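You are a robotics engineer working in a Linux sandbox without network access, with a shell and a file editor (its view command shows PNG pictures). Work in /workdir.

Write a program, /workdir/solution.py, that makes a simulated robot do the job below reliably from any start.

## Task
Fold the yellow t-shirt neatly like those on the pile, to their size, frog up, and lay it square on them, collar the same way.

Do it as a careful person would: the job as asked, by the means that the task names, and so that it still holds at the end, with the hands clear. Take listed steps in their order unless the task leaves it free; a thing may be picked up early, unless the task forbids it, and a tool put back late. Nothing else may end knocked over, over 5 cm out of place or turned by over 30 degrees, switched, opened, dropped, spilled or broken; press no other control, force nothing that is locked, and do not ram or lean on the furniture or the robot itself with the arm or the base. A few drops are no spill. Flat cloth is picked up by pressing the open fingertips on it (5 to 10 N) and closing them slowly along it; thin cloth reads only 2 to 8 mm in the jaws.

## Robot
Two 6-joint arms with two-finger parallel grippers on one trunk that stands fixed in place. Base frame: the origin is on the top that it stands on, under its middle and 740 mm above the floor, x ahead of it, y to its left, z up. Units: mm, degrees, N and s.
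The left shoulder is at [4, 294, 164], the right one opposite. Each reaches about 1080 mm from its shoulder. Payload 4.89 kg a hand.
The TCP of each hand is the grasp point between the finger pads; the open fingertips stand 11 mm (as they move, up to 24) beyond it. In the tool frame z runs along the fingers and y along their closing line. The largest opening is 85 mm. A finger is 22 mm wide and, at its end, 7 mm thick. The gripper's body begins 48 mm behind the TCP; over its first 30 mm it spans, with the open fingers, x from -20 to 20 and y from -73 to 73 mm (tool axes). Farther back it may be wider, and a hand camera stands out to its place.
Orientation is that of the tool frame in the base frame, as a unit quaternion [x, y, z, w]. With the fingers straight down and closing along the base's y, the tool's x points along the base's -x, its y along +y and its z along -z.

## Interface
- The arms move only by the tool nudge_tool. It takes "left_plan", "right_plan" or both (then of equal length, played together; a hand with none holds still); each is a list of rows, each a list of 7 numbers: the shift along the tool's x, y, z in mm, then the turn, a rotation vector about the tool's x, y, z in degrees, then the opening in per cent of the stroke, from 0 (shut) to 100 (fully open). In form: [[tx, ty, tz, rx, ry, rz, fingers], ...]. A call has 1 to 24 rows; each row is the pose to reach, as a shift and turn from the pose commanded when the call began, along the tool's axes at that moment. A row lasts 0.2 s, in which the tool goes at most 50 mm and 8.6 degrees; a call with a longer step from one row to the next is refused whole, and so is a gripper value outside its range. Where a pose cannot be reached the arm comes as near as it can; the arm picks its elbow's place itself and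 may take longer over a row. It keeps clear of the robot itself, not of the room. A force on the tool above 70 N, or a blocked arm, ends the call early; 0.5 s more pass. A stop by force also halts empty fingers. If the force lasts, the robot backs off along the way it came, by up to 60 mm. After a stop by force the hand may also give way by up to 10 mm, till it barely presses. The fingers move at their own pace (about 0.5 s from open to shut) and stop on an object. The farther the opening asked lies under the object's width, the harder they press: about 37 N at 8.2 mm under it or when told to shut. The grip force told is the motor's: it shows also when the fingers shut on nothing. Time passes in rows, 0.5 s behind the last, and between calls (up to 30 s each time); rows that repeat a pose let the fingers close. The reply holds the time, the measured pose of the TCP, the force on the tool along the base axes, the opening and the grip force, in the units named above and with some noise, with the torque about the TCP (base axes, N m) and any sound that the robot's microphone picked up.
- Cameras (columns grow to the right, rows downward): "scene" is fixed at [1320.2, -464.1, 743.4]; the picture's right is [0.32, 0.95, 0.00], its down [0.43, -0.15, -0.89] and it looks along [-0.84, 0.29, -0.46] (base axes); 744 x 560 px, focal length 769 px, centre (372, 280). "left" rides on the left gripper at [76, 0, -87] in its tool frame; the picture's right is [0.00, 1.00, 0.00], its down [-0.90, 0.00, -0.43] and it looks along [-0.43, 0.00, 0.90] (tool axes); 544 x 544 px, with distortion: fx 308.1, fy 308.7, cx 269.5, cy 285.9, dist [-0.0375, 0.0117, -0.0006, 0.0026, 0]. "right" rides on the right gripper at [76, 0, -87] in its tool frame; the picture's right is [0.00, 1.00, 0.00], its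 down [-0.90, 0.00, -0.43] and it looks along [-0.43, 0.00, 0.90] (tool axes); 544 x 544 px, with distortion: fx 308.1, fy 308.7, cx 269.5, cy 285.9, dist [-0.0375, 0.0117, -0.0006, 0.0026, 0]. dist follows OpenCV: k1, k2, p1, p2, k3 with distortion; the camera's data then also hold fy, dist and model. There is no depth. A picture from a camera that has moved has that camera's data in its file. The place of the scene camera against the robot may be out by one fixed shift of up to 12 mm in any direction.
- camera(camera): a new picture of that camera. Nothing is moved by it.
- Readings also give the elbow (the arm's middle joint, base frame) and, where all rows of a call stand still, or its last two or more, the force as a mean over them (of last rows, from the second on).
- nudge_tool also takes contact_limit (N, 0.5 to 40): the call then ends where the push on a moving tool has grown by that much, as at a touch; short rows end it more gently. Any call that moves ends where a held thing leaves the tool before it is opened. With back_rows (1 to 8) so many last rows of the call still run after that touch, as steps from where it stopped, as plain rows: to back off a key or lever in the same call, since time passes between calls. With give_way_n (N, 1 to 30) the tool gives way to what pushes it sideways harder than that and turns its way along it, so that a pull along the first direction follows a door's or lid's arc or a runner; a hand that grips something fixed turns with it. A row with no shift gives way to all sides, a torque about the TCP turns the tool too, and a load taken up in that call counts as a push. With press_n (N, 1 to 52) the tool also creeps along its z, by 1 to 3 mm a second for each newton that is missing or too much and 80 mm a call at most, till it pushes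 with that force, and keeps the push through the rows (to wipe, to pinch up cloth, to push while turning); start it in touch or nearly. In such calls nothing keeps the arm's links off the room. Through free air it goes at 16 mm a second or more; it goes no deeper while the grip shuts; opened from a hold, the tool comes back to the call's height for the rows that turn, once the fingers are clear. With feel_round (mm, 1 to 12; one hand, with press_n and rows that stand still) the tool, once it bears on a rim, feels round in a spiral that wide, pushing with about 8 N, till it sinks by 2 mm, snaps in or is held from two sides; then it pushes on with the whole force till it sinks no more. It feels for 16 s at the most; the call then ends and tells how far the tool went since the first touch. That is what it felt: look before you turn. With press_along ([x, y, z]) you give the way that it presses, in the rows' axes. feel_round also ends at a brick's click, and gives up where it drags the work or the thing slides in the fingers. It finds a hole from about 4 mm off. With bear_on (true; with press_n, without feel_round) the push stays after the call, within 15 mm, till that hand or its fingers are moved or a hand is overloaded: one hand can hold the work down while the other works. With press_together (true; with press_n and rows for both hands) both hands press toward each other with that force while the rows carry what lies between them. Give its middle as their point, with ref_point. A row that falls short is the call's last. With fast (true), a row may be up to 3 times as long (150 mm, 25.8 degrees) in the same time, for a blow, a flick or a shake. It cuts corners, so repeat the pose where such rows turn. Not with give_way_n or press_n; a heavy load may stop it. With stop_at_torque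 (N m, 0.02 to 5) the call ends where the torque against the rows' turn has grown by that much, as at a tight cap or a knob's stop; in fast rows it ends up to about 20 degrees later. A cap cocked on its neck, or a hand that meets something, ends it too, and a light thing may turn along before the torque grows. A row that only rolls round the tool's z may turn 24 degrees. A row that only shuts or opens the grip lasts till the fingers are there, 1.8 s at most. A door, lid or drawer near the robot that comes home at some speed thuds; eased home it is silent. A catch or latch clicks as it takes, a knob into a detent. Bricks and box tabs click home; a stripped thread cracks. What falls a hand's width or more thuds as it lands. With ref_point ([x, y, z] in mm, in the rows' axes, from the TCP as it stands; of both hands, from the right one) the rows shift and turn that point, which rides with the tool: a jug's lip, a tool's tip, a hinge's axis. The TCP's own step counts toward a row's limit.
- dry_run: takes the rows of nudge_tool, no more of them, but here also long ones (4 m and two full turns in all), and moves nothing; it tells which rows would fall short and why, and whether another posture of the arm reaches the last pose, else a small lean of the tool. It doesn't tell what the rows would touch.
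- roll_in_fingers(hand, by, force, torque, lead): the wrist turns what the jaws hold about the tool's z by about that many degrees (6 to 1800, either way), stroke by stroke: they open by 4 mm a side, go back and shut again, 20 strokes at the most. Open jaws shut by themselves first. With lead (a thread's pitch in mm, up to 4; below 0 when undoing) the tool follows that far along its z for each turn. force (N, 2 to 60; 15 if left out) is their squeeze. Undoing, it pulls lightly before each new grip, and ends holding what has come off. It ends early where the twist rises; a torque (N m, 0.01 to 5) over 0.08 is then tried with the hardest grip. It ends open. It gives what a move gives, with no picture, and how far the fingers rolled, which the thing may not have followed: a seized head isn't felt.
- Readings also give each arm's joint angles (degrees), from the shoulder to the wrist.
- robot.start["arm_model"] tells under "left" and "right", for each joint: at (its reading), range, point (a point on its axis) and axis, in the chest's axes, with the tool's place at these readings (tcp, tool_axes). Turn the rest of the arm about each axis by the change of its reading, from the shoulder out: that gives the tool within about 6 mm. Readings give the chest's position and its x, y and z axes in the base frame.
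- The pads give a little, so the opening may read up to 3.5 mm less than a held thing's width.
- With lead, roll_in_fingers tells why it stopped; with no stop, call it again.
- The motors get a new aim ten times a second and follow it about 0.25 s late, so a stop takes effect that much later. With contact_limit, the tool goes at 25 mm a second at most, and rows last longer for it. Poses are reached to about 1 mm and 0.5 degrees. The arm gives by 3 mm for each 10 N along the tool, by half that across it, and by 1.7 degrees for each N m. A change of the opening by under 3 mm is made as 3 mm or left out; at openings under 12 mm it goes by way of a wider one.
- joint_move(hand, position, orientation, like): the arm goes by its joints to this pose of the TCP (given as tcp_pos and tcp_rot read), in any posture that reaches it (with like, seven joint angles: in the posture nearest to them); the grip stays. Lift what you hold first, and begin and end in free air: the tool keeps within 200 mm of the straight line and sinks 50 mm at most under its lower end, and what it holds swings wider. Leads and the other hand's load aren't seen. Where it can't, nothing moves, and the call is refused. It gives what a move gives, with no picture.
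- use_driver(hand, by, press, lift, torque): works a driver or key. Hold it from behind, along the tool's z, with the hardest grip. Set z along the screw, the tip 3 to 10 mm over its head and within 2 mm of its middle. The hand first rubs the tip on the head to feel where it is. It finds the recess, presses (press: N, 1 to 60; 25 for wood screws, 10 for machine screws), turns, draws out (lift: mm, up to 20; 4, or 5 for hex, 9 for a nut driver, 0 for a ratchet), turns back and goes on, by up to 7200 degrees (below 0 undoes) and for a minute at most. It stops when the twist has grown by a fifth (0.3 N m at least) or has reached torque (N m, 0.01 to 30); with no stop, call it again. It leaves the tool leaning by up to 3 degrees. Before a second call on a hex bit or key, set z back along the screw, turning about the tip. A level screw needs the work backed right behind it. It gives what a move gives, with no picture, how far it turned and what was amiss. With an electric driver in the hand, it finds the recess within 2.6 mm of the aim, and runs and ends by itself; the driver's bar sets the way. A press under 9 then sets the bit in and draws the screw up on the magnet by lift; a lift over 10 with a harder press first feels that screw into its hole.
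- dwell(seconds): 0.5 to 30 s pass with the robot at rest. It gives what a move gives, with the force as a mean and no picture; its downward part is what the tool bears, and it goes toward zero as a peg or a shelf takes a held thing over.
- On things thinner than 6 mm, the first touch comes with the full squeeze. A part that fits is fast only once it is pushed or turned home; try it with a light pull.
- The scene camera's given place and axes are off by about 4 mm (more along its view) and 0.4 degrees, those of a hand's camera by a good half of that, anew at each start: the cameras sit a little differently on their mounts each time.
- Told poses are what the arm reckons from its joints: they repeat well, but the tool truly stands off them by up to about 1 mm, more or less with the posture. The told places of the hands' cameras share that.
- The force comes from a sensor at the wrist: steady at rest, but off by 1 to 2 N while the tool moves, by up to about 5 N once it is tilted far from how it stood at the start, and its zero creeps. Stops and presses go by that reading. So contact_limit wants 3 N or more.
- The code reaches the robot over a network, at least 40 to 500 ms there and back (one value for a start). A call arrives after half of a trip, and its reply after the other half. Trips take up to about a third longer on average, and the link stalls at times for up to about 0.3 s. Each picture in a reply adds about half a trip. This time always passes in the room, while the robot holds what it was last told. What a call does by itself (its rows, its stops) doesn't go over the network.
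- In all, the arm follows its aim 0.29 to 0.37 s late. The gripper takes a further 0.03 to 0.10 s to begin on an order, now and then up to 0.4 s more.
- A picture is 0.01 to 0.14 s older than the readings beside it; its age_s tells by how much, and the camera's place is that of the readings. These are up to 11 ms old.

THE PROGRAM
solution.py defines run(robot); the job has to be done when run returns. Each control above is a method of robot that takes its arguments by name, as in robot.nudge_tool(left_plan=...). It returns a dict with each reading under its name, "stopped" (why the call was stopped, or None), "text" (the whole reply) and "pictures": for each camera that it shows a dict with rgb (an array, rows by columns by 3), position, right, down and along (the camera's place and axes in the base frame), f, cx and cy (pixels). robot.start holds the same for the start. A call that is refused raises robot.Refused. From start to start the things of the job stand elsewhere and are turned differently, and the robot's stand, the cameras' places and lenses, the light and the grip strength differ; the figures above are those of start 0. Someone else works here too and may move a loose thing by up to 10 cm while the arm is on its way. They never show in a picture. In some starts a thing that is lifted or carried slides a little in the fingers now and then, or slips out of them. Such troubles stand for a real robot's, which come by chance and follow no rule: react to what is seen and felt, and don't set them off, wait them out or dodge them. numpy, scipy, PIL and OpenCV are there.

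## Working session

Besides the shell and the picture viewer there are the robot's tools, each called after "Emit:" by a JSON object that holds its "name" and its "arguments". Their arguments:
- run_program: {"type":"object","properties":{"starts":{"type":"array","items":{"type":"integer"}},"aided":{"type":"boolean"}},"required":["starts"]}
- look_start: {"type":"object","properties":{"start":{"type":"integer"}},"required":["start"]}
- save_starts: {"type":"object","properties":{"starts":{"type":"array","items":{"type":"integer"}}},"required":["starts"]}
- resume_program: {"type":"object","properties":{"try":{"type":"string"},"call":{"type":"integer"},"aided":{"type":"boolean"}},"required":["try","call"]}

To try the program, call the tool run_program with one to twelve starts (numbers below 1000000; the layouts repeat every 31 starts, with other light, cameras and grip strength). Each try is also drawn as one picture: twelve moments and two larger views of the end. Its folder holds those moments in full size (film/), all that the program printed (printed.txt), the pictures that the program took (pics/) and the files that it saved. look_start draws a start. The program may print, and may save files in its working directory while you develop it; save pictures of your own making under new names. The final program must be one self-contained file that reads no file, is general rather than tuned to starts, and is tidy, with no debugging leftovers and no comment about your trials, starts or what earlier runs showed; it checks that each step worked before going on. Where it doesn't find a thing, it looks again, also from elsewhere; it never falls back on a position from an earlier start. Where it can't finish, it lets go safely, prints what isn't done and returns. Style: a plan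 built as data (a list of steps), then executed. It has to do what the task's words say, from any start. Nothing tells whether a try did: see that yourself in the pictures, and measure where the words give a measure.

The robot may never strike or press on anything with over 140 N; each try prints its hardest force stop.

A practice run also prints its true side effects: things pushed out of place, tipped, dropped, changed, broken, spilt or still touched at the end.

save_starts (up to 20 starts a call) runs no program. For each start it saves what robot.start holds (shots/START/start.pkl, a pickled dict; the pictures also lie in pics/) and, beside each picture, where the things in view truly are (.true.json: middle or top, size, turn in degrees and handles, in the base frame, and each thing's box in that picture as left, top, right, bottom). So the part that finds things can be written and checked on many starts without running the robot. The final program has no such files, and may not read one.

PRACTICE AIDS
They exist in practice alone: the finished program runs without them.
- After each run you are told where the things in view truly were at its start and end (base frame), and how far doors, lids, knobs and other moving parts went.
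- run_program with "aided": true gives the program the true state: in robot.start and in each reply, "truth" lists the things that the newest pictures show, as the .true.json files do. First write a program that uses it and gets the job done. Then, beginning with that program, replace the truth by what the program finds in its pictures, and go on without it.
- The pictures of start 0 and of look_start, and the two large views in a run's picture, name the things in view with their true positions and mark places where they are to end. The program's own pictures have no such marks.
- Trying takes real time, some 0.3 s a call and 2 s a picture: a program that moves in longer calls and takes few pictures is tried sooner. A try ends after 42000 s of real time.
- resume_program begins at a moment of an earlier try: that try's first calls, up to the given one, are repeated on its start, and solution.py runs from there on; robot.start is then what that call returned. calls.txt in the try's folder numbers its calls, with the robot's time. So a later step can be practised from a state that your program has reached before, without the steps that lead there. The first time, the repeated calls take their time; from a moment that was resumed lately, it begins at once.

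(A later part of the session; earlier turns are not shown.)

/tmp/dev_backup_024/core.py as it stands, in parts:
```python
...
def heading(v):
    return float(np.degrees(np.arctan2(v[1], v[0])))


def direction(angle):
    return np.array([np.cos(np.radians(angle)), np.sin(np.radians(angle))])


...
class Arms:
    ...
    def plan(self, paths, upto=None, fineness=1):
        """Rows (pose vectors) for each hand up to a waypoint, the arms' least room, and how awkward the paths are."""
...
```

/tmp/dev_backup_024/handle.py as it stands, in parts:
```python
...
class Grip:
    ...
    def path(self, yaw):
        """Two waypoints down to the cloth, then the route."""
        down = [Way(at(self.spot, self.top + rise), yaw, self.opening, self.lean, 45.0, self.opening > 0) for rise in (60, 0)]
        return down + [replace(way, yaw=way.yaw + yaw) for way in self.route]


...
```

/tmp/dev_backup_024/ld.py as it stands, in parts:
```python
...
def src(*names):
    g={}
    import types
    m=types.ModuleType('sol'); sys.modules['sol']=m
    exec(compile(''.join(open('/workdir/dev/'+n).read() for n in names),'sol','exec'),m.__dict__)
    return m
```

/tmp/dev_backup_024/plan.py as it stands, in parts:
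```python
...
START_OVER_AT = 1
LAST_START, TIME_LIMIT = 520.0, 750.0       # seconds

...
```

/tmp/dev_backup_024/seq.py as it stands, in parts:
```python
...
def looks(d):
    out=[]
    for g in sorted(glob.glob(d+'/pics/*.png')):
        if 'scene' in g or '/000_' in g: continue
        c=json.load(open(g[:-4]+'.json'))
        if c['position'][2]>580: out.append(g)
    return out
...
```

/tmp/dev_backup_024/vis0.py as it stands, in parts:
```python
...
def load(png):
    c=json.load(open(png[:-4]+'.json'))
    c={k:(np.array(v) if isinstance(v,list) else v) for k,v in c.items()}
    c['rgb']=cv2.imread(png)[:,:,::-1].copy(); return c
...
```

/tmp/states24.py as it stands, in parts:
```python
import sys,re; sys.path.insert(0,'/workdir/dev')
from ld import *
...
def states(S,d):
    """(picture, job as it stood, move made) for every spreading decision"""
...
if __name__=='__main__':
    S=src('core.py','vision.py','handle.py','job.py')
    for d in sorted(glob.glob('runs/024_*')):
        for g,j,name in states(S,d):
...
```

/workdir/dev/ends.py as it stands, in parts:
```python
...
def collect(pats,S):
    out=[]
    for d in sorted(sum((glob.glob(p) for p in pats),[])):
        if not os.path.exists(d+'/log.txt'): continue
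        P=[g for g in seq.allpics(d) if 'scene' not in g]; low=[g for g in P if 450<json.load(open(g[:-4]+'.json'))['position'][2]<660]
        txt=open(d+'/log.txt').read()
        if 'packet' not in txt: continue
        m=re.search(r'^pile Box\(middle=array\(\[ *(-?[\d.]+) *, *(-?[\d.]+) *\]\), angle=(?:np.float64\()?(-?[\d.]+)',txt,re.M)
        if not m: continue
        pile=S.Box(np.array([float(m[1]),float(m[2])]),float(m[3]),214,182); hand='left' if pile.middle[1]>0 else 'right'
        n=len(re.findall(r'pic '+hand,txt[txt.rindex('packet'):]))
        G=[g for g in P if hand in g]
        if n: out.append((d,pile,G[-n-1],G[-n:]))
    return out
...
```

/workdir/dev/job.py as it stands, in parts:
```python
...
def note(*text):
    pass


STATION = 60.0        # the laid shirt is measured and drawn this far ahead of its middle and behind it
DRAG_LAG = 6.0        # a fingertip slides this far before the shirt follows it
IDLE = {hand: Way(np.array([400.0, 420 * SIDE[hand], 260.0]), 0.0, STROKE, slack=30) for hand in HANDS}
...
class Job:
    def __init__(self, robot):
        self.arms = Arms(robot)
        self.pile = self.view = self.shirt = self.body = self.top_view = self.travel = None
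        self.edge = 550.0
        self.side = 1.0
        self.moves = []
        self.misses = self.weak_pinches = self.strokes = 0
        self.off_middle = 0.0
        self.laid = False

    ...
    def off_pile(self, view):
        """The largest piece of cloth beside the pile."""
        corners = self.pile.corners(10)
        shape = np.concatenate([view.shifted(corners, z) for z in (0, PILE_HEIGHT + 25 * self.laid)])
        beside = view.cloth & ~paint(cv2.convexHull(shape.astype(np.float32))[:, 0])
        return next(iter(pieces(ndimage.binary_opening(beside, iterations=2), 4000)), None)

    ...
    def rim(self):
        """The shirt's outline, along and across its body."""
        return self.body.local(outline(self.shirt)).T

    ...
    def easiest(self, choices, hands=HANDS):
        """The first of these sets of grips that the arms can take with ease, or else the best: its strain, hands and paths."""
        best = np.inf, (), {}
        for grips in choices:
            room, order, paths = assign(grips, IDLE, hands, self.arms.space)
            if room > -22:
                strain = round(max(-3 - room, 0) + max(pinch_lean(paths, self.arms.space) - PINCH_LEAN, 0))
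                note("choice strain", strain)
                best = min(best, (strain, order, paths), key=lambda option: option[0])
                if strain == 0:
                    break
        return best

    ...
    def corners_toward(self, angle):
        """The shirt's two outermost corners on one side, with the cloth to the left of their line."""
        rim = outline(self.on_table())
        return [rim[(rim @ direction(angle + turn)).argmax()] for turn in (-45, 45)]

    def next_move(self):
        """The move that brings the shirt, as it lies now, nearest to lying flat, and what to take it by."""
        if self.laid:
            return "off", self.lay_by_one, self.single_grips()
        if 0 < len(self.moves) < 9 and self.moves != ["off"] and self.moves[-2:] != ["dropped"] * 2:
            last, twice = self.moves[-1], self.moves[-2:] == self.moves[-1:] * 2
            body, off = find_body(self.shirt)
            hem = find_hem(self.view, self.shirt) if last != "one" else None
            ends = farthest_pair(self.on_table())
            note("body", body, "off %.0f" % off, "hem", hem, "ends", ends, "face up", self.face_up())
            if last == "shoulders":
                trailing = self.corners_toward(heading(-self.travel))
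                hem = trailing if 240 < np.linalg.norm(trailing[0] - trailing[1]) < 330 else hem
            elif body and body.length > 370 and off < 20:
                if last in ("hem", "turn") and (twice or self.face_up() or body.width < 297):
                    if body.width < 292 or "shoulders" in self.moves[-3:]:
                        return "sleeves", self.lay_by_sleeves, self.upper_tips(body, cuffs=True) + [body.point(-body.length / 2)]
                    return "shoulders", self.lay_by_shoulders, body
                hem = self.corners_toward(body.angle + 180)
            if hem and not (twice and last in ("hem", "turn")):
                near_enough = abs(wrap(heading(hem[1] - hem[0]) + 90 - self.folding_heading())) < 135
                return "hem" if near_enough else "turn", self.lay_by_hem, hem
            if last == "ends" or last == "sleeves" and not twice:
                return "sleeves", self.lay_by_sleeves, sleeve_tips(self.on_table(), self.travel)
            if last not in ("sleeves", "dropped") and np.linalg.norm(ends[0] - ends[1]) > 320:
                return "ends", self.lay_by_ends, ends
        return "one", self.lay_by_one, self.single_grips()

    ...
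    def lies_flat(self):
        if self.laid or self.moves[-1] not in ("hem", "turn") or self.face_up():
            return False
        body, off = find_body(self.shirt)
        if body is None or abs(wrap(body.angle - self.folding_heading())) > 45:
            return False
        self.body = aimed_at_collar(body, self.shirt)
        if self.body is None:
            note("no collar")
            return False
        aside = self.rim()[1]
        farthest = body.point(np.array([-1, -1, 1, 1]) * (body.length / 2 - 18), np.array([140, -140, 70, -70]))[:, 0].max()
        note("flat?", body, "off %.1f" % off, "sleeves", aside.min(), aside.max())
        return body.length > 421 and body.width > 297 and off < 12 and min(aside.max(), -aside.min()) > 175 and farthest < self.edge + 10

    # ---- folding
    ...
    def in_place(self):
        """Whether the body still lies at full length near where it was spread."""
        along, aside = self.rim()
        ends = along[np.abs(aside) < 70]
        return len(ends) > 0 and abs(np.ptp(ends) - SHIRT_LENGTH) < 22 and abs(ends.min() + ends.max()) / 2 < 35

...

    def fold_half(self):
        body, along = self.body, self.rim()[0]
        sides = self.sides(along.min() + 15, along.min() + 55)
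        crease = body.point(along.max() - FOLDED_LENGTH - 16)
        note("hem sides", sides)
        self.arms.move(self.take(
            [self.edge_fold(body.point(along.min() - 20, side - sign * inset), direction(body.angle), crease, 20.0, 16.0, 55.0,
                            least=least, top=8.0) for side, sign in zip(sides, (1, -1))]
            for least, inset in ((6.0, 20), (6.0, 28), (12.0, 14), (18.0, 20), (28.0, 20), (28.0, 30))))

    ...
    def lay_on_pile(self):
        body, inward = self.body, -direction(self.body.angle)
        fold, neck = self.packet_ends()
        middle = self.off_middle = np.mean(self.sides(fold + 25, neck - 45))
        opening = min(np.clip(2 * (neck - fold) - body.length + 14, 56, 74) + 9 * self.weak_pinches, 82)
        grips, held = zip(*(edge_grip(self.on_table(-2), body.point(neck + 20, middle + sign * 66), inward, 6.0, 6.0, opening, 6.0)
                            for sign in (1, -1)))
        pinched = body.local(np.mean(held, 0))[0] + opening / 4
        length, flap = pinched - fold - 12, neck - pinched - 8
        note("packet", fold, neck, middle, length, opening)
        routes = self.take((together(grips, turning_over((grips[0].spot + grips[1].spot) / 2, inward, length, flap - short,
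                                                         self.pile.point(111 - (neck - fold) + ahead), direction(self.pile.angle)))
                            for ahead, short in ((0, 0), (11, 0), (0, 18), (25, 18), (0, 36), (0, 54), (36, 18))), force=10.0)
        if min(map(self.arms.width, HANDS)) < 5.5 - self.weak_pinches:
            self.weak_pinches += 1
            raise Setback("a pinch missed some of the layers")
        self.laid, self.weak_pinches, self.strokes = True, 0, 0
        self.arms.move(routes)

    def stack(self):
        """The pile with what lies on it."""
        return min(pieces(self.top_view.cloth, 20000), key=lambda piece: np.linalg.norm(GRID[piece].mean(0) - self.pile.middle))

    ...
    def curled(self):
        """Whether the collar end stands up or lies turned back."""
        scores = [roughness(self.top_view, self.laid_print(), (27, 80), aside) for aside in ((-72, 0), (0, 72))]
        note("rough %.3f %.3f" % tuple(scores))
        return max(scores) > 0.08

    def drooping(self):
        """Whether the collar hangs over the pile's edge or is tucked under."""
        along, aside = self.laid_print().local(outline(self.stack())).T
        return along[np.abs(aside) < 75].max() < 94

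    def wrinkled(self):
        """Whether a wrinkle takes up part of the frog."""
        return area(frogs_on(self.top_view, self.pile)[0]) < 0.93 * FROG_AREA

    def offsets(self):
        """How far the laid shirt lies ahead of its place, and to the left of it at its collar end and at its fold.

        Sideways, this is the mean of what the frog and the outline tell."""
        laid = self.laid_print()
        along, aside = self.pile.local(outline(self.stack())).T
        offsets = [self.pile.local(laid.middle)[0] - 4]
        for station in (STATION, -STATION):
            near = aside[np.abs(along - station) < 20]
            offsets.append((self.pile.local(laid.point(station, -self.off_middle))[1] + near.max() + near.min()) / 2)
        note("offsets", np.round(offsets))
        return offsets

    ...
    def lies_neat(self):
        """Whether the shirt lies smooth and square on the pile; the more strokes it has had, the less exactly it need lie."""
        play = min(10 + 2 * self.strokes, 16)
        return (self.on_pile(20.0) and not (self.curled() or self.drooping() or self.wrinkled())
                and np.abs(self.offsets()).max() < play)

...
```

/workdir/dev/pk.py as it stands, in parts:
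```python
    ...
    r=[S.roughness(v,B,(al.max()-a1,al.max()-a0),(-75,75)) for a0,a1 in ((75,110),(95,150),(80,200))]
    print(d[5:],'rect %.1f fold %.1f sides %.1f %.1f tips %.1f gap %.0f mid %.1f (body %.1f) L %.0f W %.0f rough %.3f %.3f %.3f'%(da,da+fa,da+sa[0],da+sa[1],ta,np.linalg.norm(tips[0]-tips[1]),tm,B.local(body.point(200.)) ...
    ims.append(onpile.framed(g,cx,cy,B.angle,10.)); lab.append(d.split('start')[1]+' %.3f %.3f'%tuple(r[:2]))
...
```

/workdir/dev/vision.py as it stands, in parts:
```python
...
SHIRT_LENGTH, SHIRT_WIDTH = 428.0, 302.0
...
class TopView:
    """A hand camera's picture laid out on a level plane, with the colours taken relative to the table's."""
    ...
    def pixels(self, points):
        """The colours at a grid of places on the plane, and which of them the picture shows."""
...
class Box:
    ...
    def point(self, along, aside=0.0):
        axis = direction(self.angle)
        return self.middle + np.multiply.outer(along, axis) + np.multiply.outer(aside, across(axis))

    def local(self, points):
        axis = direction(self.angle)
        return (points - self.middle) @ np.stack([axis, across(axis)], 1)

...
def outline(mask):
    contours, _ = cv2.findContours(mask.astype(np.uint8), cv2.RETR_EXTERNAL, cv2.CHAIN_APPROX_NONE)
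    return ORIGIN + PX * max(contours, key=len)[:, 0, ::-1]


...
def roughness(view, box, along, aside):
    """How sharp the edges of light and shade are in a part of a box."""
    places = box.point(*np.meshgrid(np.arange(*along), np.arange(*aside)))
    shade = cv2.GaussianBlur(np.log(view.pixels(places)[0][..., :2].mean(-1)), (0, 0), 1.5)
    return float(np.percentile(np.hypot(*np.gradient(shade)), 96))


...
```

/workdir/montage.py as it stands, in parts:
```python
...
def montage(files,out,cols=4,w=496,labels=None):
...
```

```bash
cd /workdir && python3 dev/seq.py 6 runs/024_start222:4:9 runs/024_start224:4:8 runs/024_start224:13:18 runs/024_start225:3:7 runs/024_start225:11:15 runs/024_start226:5:9; grep -E "^(profile|moved|hem sides|flat)" runs/024_start22{2,4,5,6}/log.txt | sed 's/np.float64//g; s/runs.024_start//; s/.log.txt//' | cut -c1-170
```

```text
222:flat? Box(middle=array([392.3, -26.7]), angle=(-8.1071235073611), length=(437.12015169983823), width=(306.90165273396394)) off 4.4 sleeves -240.88035149815357 199.980
222:moved 7.453003061235961
222:profile 1 [-7. -6. -5. -3. -2. -1. -1. -0. -0. -1. -2. -2. -3. -4. -5. -4. -5. -4. -5. -5.]
222:profile 1 [-13. -12. -10.  -9.  -7.  -6.  -5.  -3.  -3.  -3.  -3.  -3.  -3.  -2.  -2.  -1.  -1.   0.   1.   0.]
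222:flat? Box(middle=array([380.8, -14.4]), angle=(-6.653614805413866), length=(428.5134456245603), width=(294.92922629792065)) off 7.3 sleeves -163.07911220367856 207.80
222:flat? Box(middle=array([383.9, -34.9]), angle=(-11.792079851801942), length=(431.7670016310692), width=(293.9700081232657)) off 5.4 sleeves -168.79733505965513 199.60
222:flat? Box(middle=array([386.8, -36. ]), angle=(-10.697967543147138), length=(428.4620147134559), width=(313.09086768831514)) off 3.8 sleeves -191.20341873893886 226.7
222:moved 3.6545675082937237
222:profile 1 [-8. -7. -5. -4. -3. -3. -2. -1. -1. -1. -0.  0.  0.  0. -0.  0.  1.  1.  0. -0.]
222:profile 1 [-17. -16. -14. -14. -12. -11. -10. -10.  -9.  -9.  -8.  -7.  -7.  -7.  -7.  -6.  -6.  -6.  -6.  -7.]
222:profile -1 [5. 6. 7. 8. 8. 7. 6. 6. 6. 5. 5. 4. 4. 4. 4. 6. 8. 8. 8. 7.]
222:hem sides ((73.23527735624461), (-95.46427605725918))
224:flat? Box(middle=array([342.3, -80.1]), angle=(2.3965156201837923), length=(428.6627129293554), width=(304.51665859880654)) off 3.5 sleeves -204.58202836972893 205.66
224:moved 14.045846805096517
224:profile 1 [-4. -3. -1. -1.  0.  0. -0.  1.  2.  2. -0. -3. -5. -5. -6. -6. -5. -5. -5. -8.]
224:profile 1 [-12. -10.  -9.  -7.  -8.  -8.  -7.  -7.  -5.  -6.  -8. -11. -11. -11. -14. -14. -13. -13. -13. -16.]
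224:profile -1 [-4.  3.  5.  3.  2.  4.  7. 11. 12. 12. 10.  9.  9.  8.  6.  9.  7.  8.  8.  6.]
224:hem sides ((79.6033462587109), (-87.44386196885458))
224:flat? Box(middle=array([334.4, -73.7]), angle=(0.03385776864792076), length=(427.12655676018386), width=(290.6697692872094)) off 6.8 sleeves -199.3475219990634 193.22
224:flat? Box(middle=array([340.3, -73.1]), angle=(0.7258455623168409), length=(434.29040737219066), width=(311.4071157227715)) off 5.9 sleeves -227.34770391966774 210.67
224:moved 1.7470788675801714
224:profile 1 [17. 17. 13. 11.  9.  7.  3.  3.  3.  3.  3.  1. -0. -2. -2. -4. -4. -4. -6. -6.]
224:profile 1 [ 15.  15.  13.  11.   7.   5.   1.  -1.  -1.  -1.  -3.  -5.  -6.  -8. -10. -12. -12. -12. -14. -16.]
224:profile -1 [ 1.  1. -1.  1.  1.  3.  3.  5.  5.  5.  7.  7.  7.  8.  8. 10. 12. 14. 14. 14.]
224:hem sides ((105.91521569996716), (-90.06331727857466))
224:hem sides ((105.88400929734927), (-92.06851158289146))
224:flat? Box(middle=array([344. , -89.3]), angle=(-0.8643856961403917), length=(432.0340714953009), width=(305.4985118468163)) off 2.9 sleeves -202.87457924014302 243.78
224:moved 1.7202694116355985
224:profile 1 [ 9. 10. 12. 14. 14. 14. 15. 15. 15. 15. 14. 14. 14. 14. 15. 15. 17. 15. 11.  7.]
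224:profile 1 [ 9. 10. 10. 12. 12. 12. 13. 11. 11.  9.  8.  8.  6.  6.  6.  7.  7.  5.  1. -1.]
224:profile -1 [-17. -15. -10.  -8.  -8.  -6.  -6.  -7.  -7.  -5.  -5.  -6.  -6.  -6.  -4.  -3.  -3.  -1.  -1.  -2.]
224:hem sides ((100.34815737611775), (-74.68615243575135))
225:flat? Box(middle=array([410.9, -10.6]), angle=(3.9854167557624196), length=(426.9319564477868), width=(301.7170247082481)) off 4.1 sleeves -206.78458959400473 205.743
225:moved 10.528226597708851
225:profile 1 [-6. -4.  1.  4.  6.  9. 11. 11. 10.  7.  7.  4.  2.  1. -2. -1. -1. -1. -2. -5.]
225:profile 1 [-13. -10.  -5.  -1.   2.   5.   7.   7.   6.   6.   3.   2.  -0.  -1.  -2.  -2.  -1.  -1.  -2.  -4.]
225:profile -1 [18. 29. 31. 25. 16. 13. 13. 12. 10.  9.  9.  6.  5.  3.  2.  3.  1.  2.  2.  3.]
225:profile 1 [-17. -12.  -7.  -4.   2.   5.   5.   5.   4.   3.   1.   0.  -0.  -1.  -2.  -2.  -1.  -1.  -2.  -5.]
225:profile -1 [-4.  5.  7.  5.  4.  5.  8.  8.  9.  9.  8.  6.  5.  4.  4.  3.  1.  2.  2.  1.]
225:hem sides ((73.4334557396041), (-89.17373847876428))
225:flat? Box(middle=array([405.9, -23.2]), angle=(-2.596746411639963), length=(438.6687529766463), width=(300.57675643060537)) off 4.8 sleeves -188.71931249530135 187.93
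225:moved 3.3555910639873616
225:profile 1 [ 7.  5.  4.  1. -3.  0.  3.  5.  4.  5.  5.  6.  4.  3.  3.  4.  5.  6.  6.  9.]
225:profile 1 [ 3. -1. -4. -5. -4. -2.  1.  2.  0.  1.  2.  2.  1. -1.  0.  1.  1.  4.  5.  5.]
225:profile -1 [ 7. 15. 12.  2.  1.  2.  2.  1.  0. -0.  1.  1. -2. -3. -2. -2. -1.  0.  2.  1.]
225:hem sides ((90.22218759863274), (-99.77778783618268))
225:flat? Box(middle=array([405.1, -30.5]), angle=(-0.778788852802798), length=(437.2153035537427), width=(310.95607200432113)) off 4.6 sleeves -184.58539322201042 248.88
225:moved 6.380071667188673
225:profile 1 [-5. -3. -0.  2.  5.  7.  8.  8.  8.  7.  7.  5.  4.  5.  5.  5.  6.  6.  5.  3.]
225:profile 1 [-11. -11.  -6.  -4.  -1.  -1.  -0.   0.   0.   1.  -1.  -3.  -4.  -3.  -3.  -2.  -2.  -2.  -3.  -3.]
225:profile -1 [-3. -1. -1. -0. -0. -1.  0.  0.  0.  1.  1.  1.  0. -2. -3.  1.  4.  6.  7.  7.]
225:hem sides ((80.08200373074229), (-88.14016534071848))
226:flat? Box(middle=array([ 422.5, -164.2]), angle=(-10.208326186504383), length=(431.7533374752032), width=(315.17146499176357)) off 3.8 sleeves -208.8530521097019 213.
226:moved 49.76082539376743
226:profile 1 [-9. -8. -4. -3. -2. -2. -2. -1. -1. -0. -0.  0.  0.  1.  1.  2.  2.  3.  3.  3.]
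226:profile 1 [-17. -16. -12. -11. -10. -10. -10. -10. -10.  -9.  -9.  -9.  -9.  -9.  -8.  -8.  -8.  -7.  -7.  -8.]
226:profile -1 [13. 12. 12. 11. 11. 11. 11. 10. 10. 10.  9.  8.  7.  7.  6.  6.  6.  6.  5.  5.]
226:hem sides ((73.68473084002295), (-102.40538249795603))
226:flat? Box(middle=array([ 425.5, -165.2]), angle=(-8.467421700867474), length=(435.60034497964557), width=(319.2003965084102)) off 2.6 sleeves -206.69270358786463 192.
226:moved 5.311301782611821
226:profile 1 [ 7.  8.  8.  7.  5.  4.  3.  3.  3. -0. -1. -2. -2. -3. -4. -4. -3. -3. -3. -5.]
226:profile 1 [  7.   8.   8.   6.   4.   2.   1.   2.   1.  -2.  -3.  -4.  -5.  -6.  -7.  -7.  -7.  -8.  -8. -11.]
226:profile -1 [ 8. 10. 11. 11. 11. 10. 10.  9.  8.  8.  7.  7.  6.  6.  7.  8.  7.  8.  6.  5.]
226:hem sides ((97.53558724828001), (-99.05760702408291))
```

View /workdir/view/a.png

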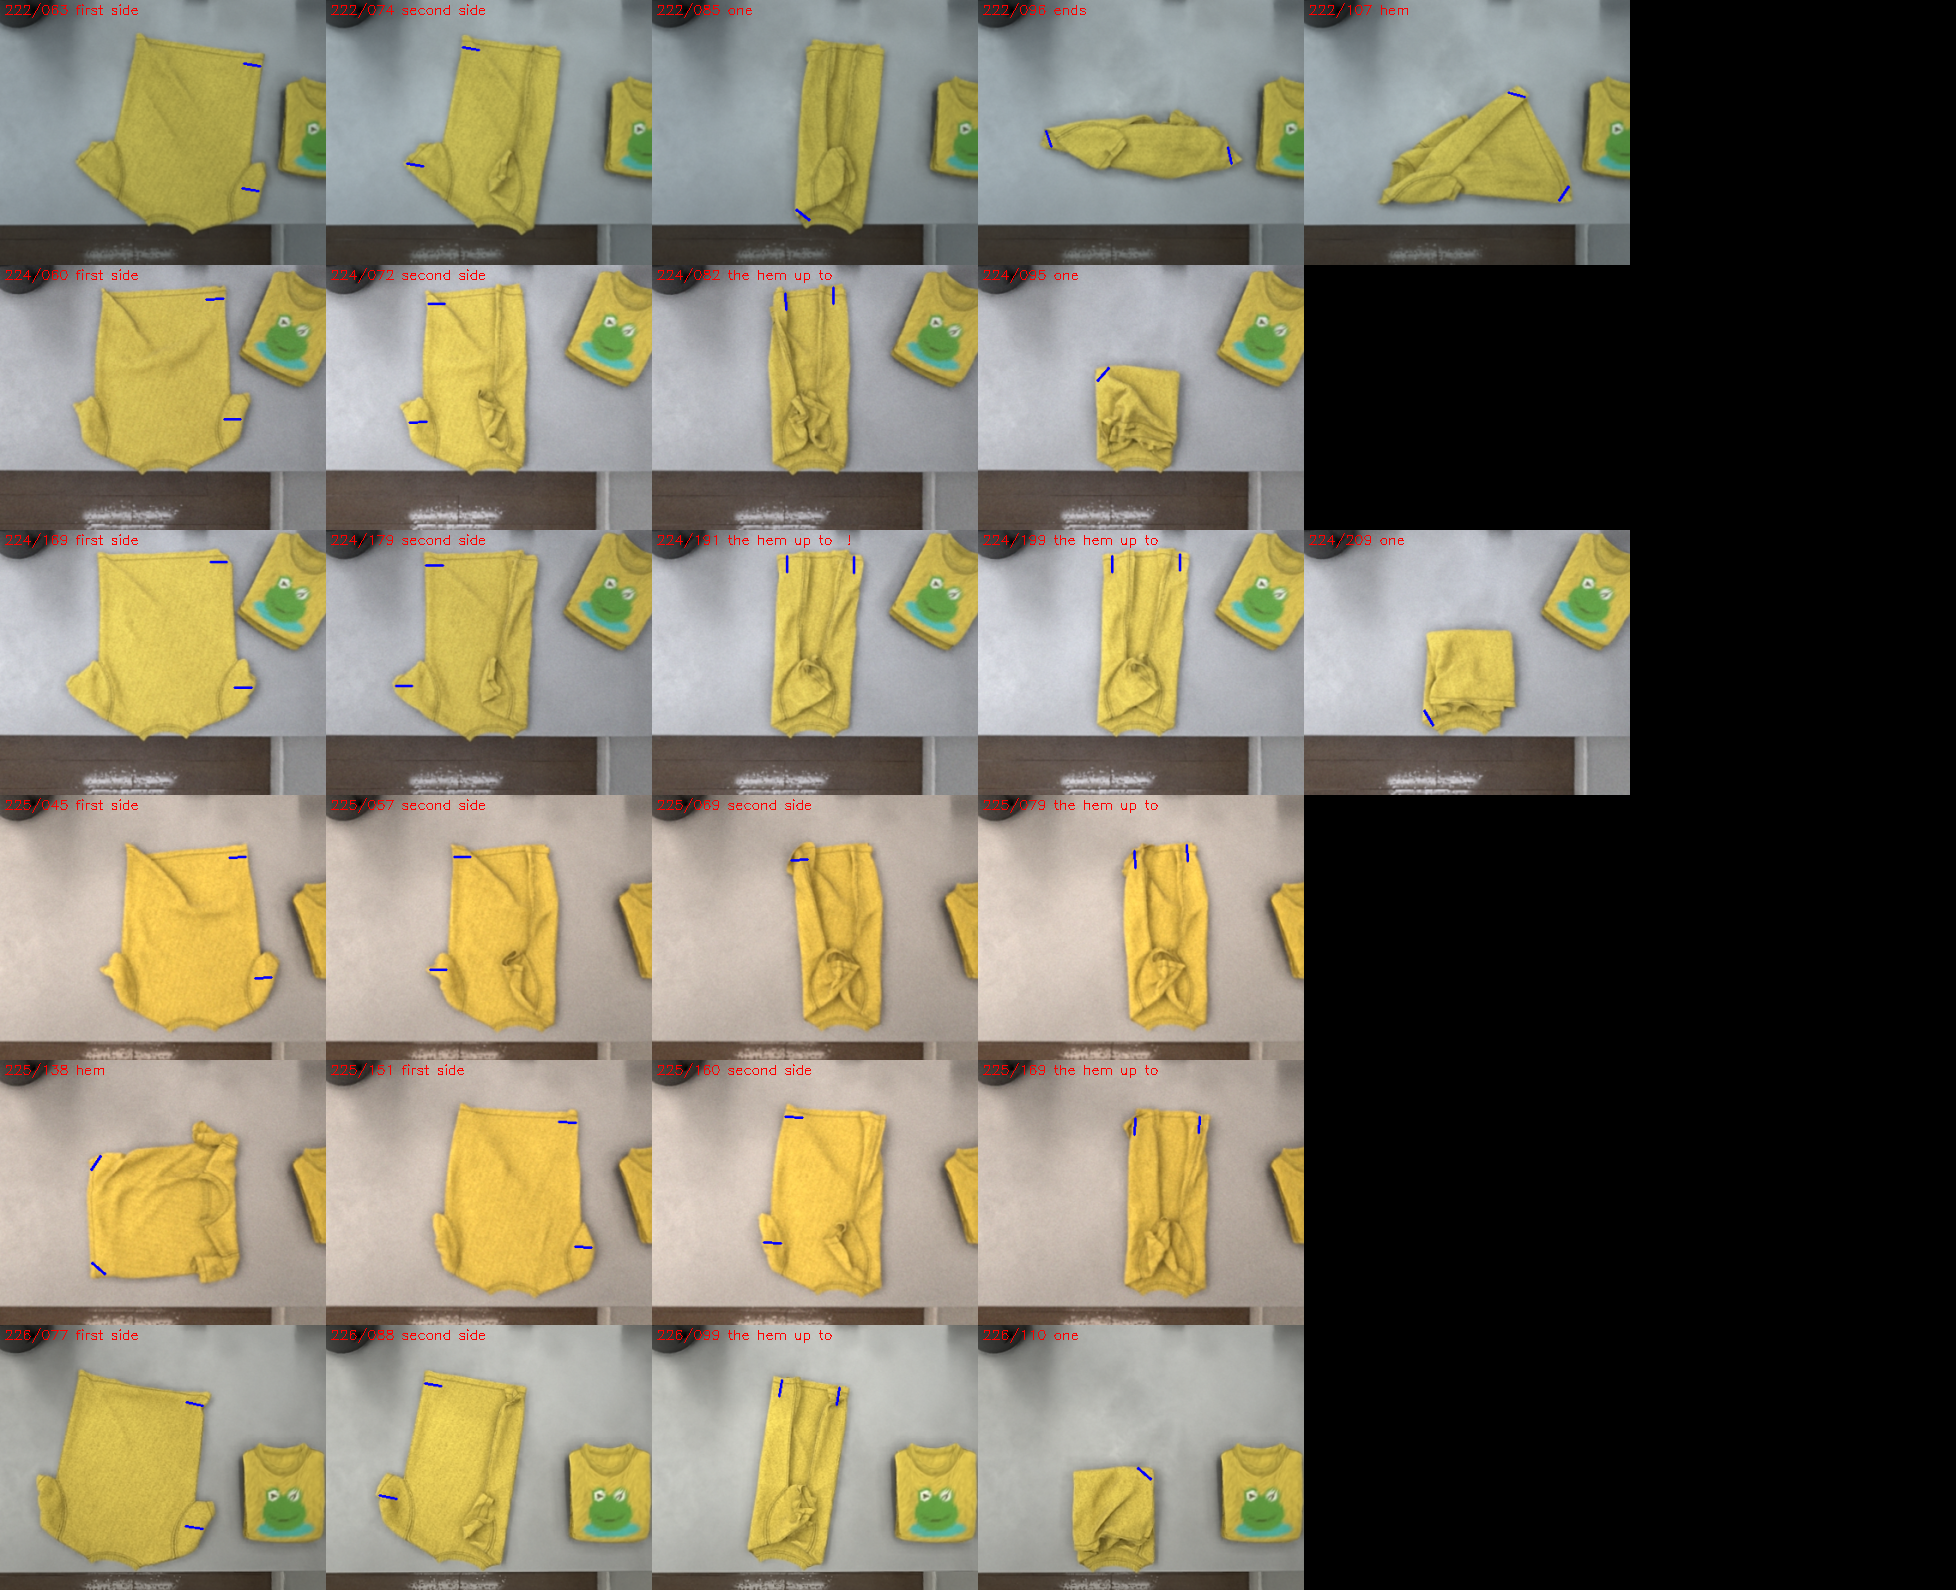

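```bash
cd /workdir && cat > /tmp/ridge.py <<'EOF'
import sys; sys.path[:0]=['/tmp','/workdir/dev']
from states24 import *
import cv2
S=src('core.py','vision.py','handle.py','job.py')
ims=[];lab=[]
for d in sorted(glob.glob('runs/024_*')):
    LK=looks(d)
    H=[l for l in open(d+'/log.txt') if l.startswith(('halved','FAILED fold in'))]; H=[re.sub(r'Box.*','',h).strip()[-8:] for h in H if not h.startswith('halved -2') or float(h.split()[1])>-100]
    k=0
    for g,j,name in states(S,d):
        if name!='fold' or j.moves==[]: continue
        j.lies_flat(); b=j.body
        r=[S.roughness(j.view,b,(-190,-100),a) for a in ((-135,-45),(-45,45),(45,135))]
        ln=[]
        for g2 in LK[LK.index(g):LK.index(g)+3]:
            j2=S.Job.__new__(S.Job); j2.pile=j.pile; j2.laid=False; j2.body=b; j2.shirt=j2.off_pile(S.TopView(load(g2),4.)); al,sd=j2.rim(); e=al[np.abs(sd)<70]; ln.append(np.ptp(e))
        al,sd=j.rim(); hem=[al[(sg*sd>100)].min() for sg in(-1,1)]+[np.median(al[(np.abs(sd)<60)&(al<0)])]
        w=[np.median(sg*sd[(sg*sd>60)&(al>-195)&(al<-150)]) for sg in(-1,1)]
        print(g[14:].replace('/pics',''),'rough %.3f %.3f %.3f'%tuple(r),'len',np.array(ln),'hem',np.array(hem),'w',np.array(w),'W %.0f'%b.width,H[k] if k<len(H) else ''); k+=1
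        A,B=np.meshgrid(np.arange(-250,250,1.5),np.arange(-250,250,1.5),indexing='ij'); ims.append(np.clip(j.view.pixels(b.point(A,B))[0],0,255).astype('uint8')[:,:,::-1].copy()); lab.append(g[14:].replace('/pics','')[:7]+' %.3f '%max(r)+H[k-1])
montage(ims,'view/a.png',6,325,lab)
EOF
python3 /tmp/ridge.py
```

```text
217/063_right.png rough 0.025 0.010 0.012 len [432. 441. 440.] hem [-219. -220. -217.] w [148. 152.] W 309 .] 0.016
218/196_left.png rough 0.010 0.011 0.010 len [427. 437. 436.] hem [-221. -220. -213.] w [151. 154.] W 313 .] 0.032
219/113_left.png rough 0.014 0.012 0.018 len [432. 437. 441.] hem [-222. -220. -212.] w [153. 151.] W 314 .] 0.019
220/046_right.png rough 0.023 0.015 0.013 len [434. 440. 441.] hem [-220. -222. -216.] w [156. 152.] W 315 .] 0.025
221/062_right.png rough 0.011 0.008 0.012 len [433. 441. 440.] hem [-218. -226. -217.] w [142. 153.] W 309 .] 0.037
222/063_right.png rough 0.012 0.013 0.011 len [440. 449. 451.] hem [-225. -223. -217.] w [148. 151.] W 307 de 151.3
222/192_right.png rough 0.023 0.012 0.012 len [431. 438. 441.] hem [-222. -221. -213.] w [153. 154.] W 313 .] 0.015
223/188_right.png rough 0.016 0.011 0.035 len [437. 439. 443.] hem [-219. -214. -218.] w [145. 144.] W 308 .] 0.018
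224/060_right.png rough 0.035 0.011 0.012 len [432. 443. 443.] hem [-219. -220. -213.] w [134. 151.] W 305 .] 0.058
224/169_right.png rough 0.014 0.011 0.011 len [442. 446. 440.] hem [-218. -226. -216.] w [154. 156.] W 312 .] 0.014
224/266_right.png rough 0.019 0.010 0.015 len [436. 439. 442.] hem [-222. -222. -216.] w [149. 147.] W 306 .] 0.024
225/045_right.png rough 0.026 0.030 0.011 len [426. 436. 444.] hem [-231. -222. -213.] w [140. 143.] W 302 .] 0.093
225/151_right.png rough 0.011 0.010 0.011 len [437. 433. 437.] hem [-230. -224. -218.] w [144. 140.] W 301 .] 0.021
225/302_right.png rough 0.014 0.009 0.010 len [437. 443. 443.] hem [-218. -224. -217.] w [148. 151.] W 311 .] 0.028
226/077_right.png rough 0.013 0.013 0.013 len [432. 436. 437.] hem [-226. -225. -212.] w [154. 150.] W 315 .] 0.062
226/204_right.png rough 0.013 0.012 0.013 len [438. 442. 443.] hem [-225. -218. -217.] w [158. 152.] W 319 .] 0.017
227/159_right.png rough 0.026 0.030 0.022 len [430. 437. 439.] hem [-226. -211. -211.] w [157. 147.] W 314 .] 0.031
243/149_right.png rough 0.021 0.022 0.015 len [431. 434. 435.] hem [-214. -226. -215.] w [144. 148.] W 307 .] 0.027
```

View /workdir/view/a.png

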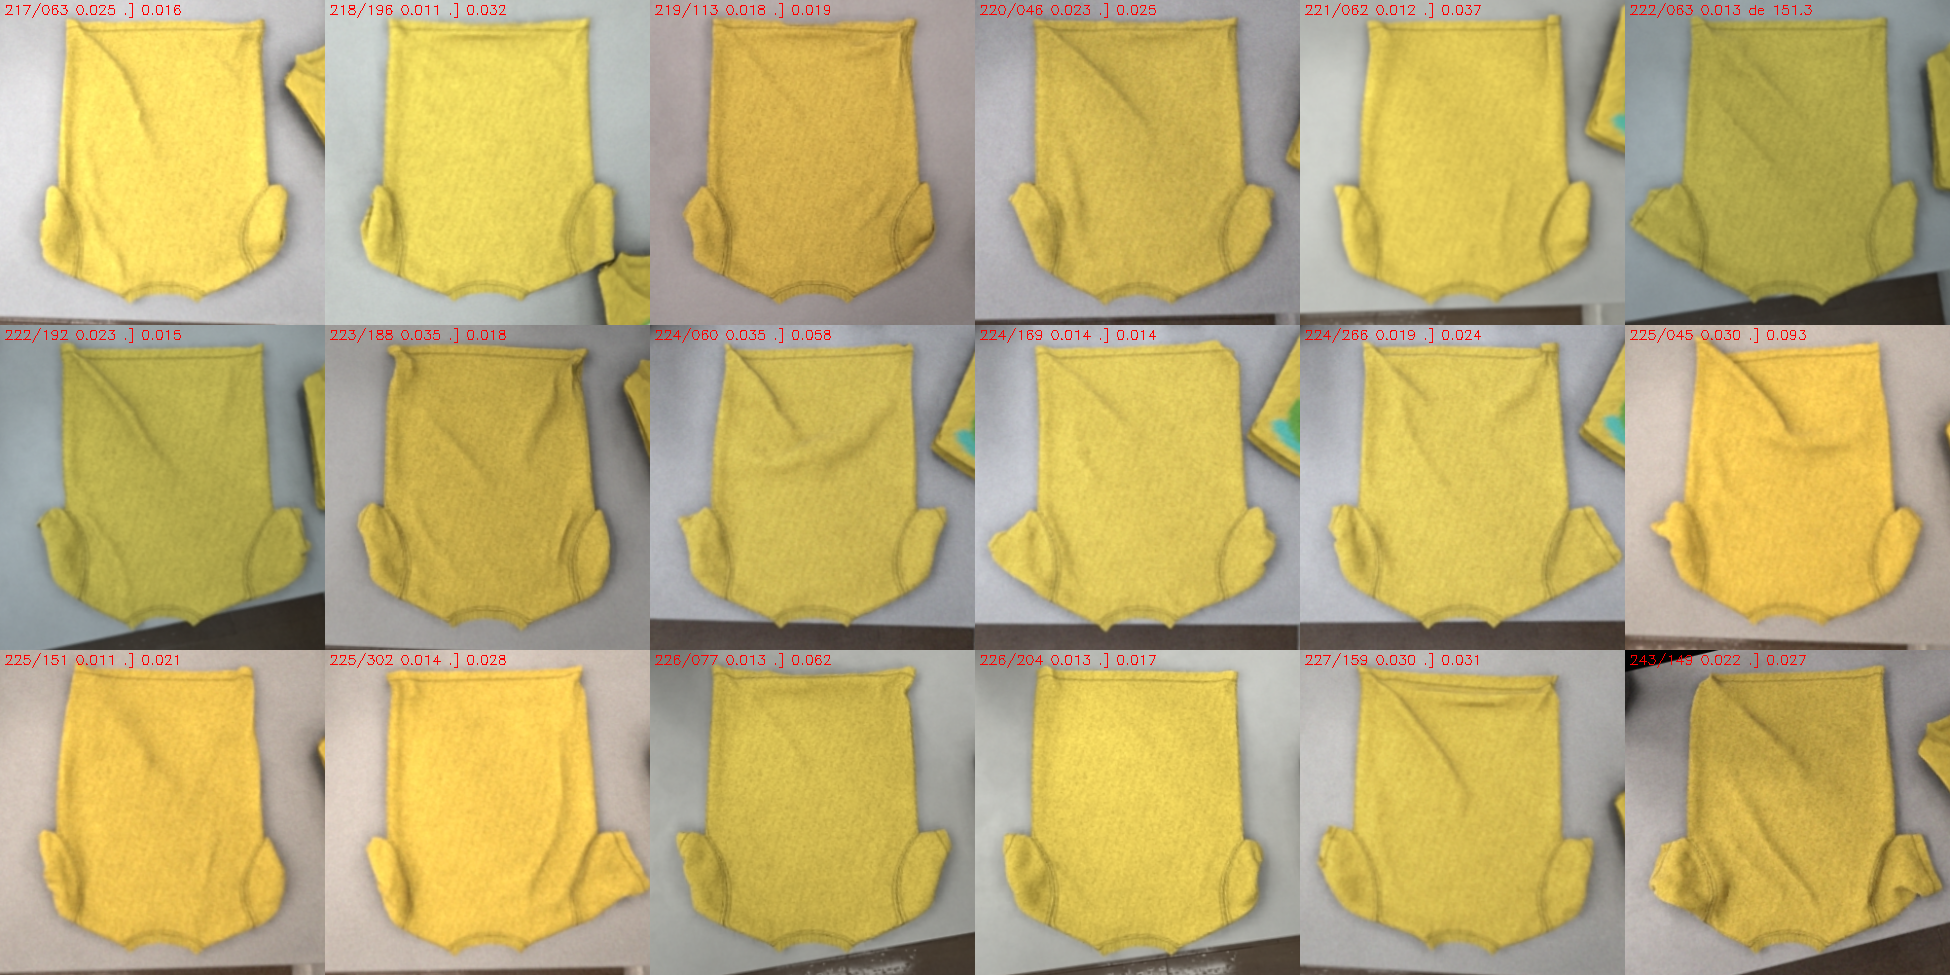

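```bash
cd /workdir && python3 - <<'EOF'
s=open('dev/job.py').read()
def rep(a,b):
    global s
    assert s.count(a)==1,(s.count(a),a)
    s=s.replace(a,b)
rep('''        self.off_middle = 0.0
''','''        self.off_middle = self.lead = 0.0
''')
rep('''            if last == "shoulders":
                trailing = self.corners_toward(heading(-self.travel))
                hem = trailing if 240 < np.linalg.norm(trailing[0] - trailing[1]) < 330 else hem
            elif body and body.length > 370 and off < 20:''','''            if last == "shoulders" or last == "sleeves" and not hem:
                trailing = self.corners_toward(heading(-self.travel))
                hem = trailing if 240 < np.linalg.norm(trailing[0] - trailing[1]) < 330 else hem
            if last != "shoulders" and body and body.length > 370 and off < 20:''')
rep('''        return body.length > 421 and body.width > 297 and off < 12 and min(aside.max(), -aside.min()) > 175 and farthest < self.edge + 10
''','''        full_size = body.length > 421 and body.width > 297 and np.ptp(self.sides(-195, -150)) > 287
        return full_size and off < 12 and min(aside.max(), -aside.min()) > 175 and farthest < self.edge + 10
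''')
rep('''abs(np.ptp(ends) - SHIRT_LENGTH) < 22 and''','''-22 < np.ptp(ends) - SHIRT_LENGTH < 34 and''')
rep('''    def fold_half(self):
        body, along = self.body, self.rim()[0]
        sides = self.sides(along.min() + 15, along.min() + 55)
''','''    def fold_half(self):
        """Folds the hem up, aiming its middle at the middle between the shoulders."""
        body, along = self.body, self.rim()[0]
        sides = self.sides(along.min() + 15, along.min() + 55)
        astray = np.mean(self.sides(along.max() - 130, along.max() - 55)) - np.mean(sides)
        inward = direction(body.angle + np.clip(np.degrees(astray / 350), -4, 4))
''')
rep('''side - sign * inset), direction(body.angle), crease,''','''side - sign * inset), inward, crease,''')
rep('''note("hem sides", sides)''','''note("hem sides", sides, astray)''')
rep('''                                                         self.pile.point(111 - (neck - fold) + ahead), direction(self.pile.angle)))
                            for ahead, short in ((0, 0), (11, 0), (0, 18), (25, 18), (0, 36), (0, 54), (36, 18))), force=10.0)''',
'''                                                         self.pile.point((fold - neck) / 2 + ahead), direction(self.pile.angle)))
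                            for ahead, short in ((0, 0), (0, 18), (16, 18), (0, 36), (0, 54), (27, 18), (-9, 54))), force=10.0)''')
rep('''        middle = self.off_middle = np.mean(self.sides(fold + 25, neck - 45))
''','''        middle = self.off_middle = np.mean(self.sides(fold + 25, neck - 45))
        self.lead = (neck - fold - PACKET_LENGTH) / 2
''')
rep('''        offsets = [self.pile.local(laid.middle)[0] - 4]''','''        offsets = [self.pile.local(laid.middle)[0] - self.lead]''')
rep('''        Sideways, this is the mean of what the frog and the outline tell."""''',
'''        A longer shirt's frog must lead that of the pile. Sideways, this is the mean of what the frog and the outline tell."""''')
rep('''STATION = 60.0 ''','''PACKET_LENGTH = 231.0  # a shirt that measures this on the table comes to the pile's length when it is turned over
STATION = 60.0  ''')
rep('''DRAG_LAG = 6.0 ''','''DRAG_LAG = 6.0  ''')
rep('''    def offsets(self):''','''    def sticks_out(self):
        """Whether a corner of the cloth stands out from one of the sides."""
        along, aside = self.pile.local(outline(self.stack())).T
        sides = [sign * aside[(np.abs(along) < 85) & (sign * aside > 40)] for sign in (1, -1)]
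        return any(side.max() - np.median(side) > 14 for side in sides)

    def offsets(self):''')
rep('''not (self.curled() or self.drooping() or self.wrinkled())''','''not (self.curled() or self.drooping() or self.wrinkled() or self.sticks_out())''')
open('dev/job.py','w').write(s)
s=open('dev/plan.py').read()
rep('520.0, 750.0 ','700.0, 1000.0')
open('dev/plan.py','w').write(s)
EOF
python3 /tmp/states24.py | awk '{n=$NF; for(i=1;i<=NF;i++) if($i=="->") m=$(i+1); if(m!=n) print}' &
(python3 dev/t.py 26 7 20 5 0 1 2 3 4 6 8 9 10 11 12 13 > /tmp/t1.txt 2>&1; echo done >> /tmp/t1.txt) & 
wait; python3 dev/t.py 14 15 16 17 18 19 21 22 23 24 25 27 28 29 30 > /tmp/t2.txt 2>&1; cat /tmp/t1.txt /tmp/t2.txt | sed 's/ | one.*| half/ | half/; s/| uncurl.*//; s/choice strain/s/g' | cut -c1-260
```

```text
218/092_left.png ['ends', 'sleeves'] -> sleeves | trail 301 skew 16 offc -17 lead 372 depth 319 area 94 now: hem
218/140_left.png ['ends', 'sleeves'] -> sleeves | trail 297 skew -5 offc 2 lead 464 depth 324 area 110 now: hem
218/150_left.png ['sleeves', 'sleeves'] -> one | trail 321 skew -19 offc 20 lead 492 depth 267 area 97 now: hem
219/048_left.png ['ends', 'sleeves'] -> sleeves | trail 286 skew 14 offc -47 lead 472 depth 304 area 102 now: hem
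223/064_right.png ['sleeves', 'sleeves'] -> one | trail 328 skew -18 offc 55 lead 446 depth 226 area 83 now: hem
223/104_right.png ['ends', 'sleeves'] -> sleeves | trail 282 skew 1 offc -4 lead 446 depth 268 area 90 now: hem
223/117_right.png ['sleeves', 'sleeves'] -> one | trail 319 skew -15 offc 51 lead 462 depth 248 area 90 now: hem
227/045_right.png ['ends', 'sleeves'] -> sleeves | trail 293 skew 0 offc 1 lead 457 depth 317 area 99 now: hem
243/046_right.png ['ends', 'sleeves'] -> sleeves | trail 298 skew -3 offc 16 lead 465 depth 319 area 99 now: hem
243/058_right.png ['sleeves', 'sleeves'] -> one | trail 286 skew 21 offc 7 lead 460 depth 264 area 79 now: hem
Still running in the background as job /tmp/bash_jobs.1000/5d769a4b8cfc (pid 2301).
```

```bash
cd /workdir && sed -i 's/if last == "shoulders" or last == "sleeves" and not hem:/if last == "shoulders" or last == "sleeves" and not (hem or twice):/' dev/job.py; ps aux --sort=-%cpu | head -5 | cut -c1-200; cat /tmp/t1.txt /tmp/t2.txt | sed 's/ | one.*| half/ | half/; s/| uncurl.*//; s/choice strain/s/g' | cut -c1-260
```

```text
USER       PID %CPU %MEM    VSZ   RSS TTY      STAT START   TIME COMMAND
root         1  0.3  0.3  65368 13064 ?        S<Ll 15:12   0:53 /process_api --firecracker-init --addr 0.0.0.0:2024 --max-ws-buffer-size 32768 --block-local-connections --log-vsock-port 5002 --contro
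root      1766  0.1  0.0      0     0 ?        I    19:12   0:02 [kdamond.0]
0 [307 285 214] 643 t=227 | half r18 | pile r10 
1 [ 163 -189    1] 700 t=223 | half r10 | pile r-18 s 15 r-18 s 15 r-3 ROOM -3 {} {'left': array([ 305., -121.,  122.,  -89.]), 'right': array([ 306., -252.,  122.,   91.])} 
2 [ 314 -332  -17] 700 t=225 | half r18 | pile r-6 s 3 r-6 s 3 r3 
3 [342. 301. 160.] 643 t=221 | half r18 | pile r-12 s 9 r-0 ROOM -0 {} {'left': array([ 246.,  406.,  122., -110.]), 'right': array([201., 282., 122.,  70.])} 
4 [309. 293. 162.] 643 t=226 | half r18 | pile r-19 s 16 r-18 s 15 r-19 s 16 r1 
5 [372. 277. 175.] 600 t=217 | half r15 | pile r13 
6 [284 313 202] 643 t=226 | half r18 | pile r-18 s 15 r-4 s 1 r-17 s 14 r3 
7 [212. 213. 155.] 545 t=226 | half r2 | pile r-29 r-15 s 12 r-27 r1 
8 [374. 317. 198.] 643 t=221 | half r18 | pile r11 
9 [462. 187. 180.] 643 t=216 | half r7 | pile r17 
10 [424. 325. 199.] 643 t=222 | half r18 | pile r10 
11 [403. 326. 196.] 643 t=218 | half r18 | pile r10 
12 [ 313. -224.   24.] 700 t=221 | half r9 | pile r2 L15 
13 [428. 215. 212.] 643 t=221 | half r11 | pile r15 
20 [268. 255. 196.] 545 t=235 | half r11 | pile r1 
26 [330. 169. 203.] 545 t=231 | half r9 | pile r12 
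done
14 [403. 187. 174.] 643 t=218 | half r15 | pile r17 
15 [ 285. -206.   27.] 700 t=222 | half r9 | pile r-1 L15 ROOM -1 {} {'left': array([384., -82., 122., -63.]), 'right': array([ 443., -199.,  122.,  117.])} 
16 [ 216. -214.  -23.] 700 t=230 | half r17 | pile r-2 ROOM -2 {} {'left': array([ 374., -210.,  122., -113.]), 'right': array([ 324., -331.,  122.,   67.])} 
17 [ 274 -218   12] 700 t=223 | half r14 | pile r8 
18 [415. 320. 193.] 643 t=220 | half r18 | pile r10 
19 [380. 233. 160.] 643 t=217 | half r18 | pile r14 
21 [ 286 -324  -31] 700 t=229 | half r18 | pile r-3 ROOM -3 {} {'left': array([ 443., -342.,  122., -121.]), 'right': array([ 375., -455.,  122.,   59.])} 
22 [ 323 -313  -31] 700 t=232 | half r10 | pile r1 
```

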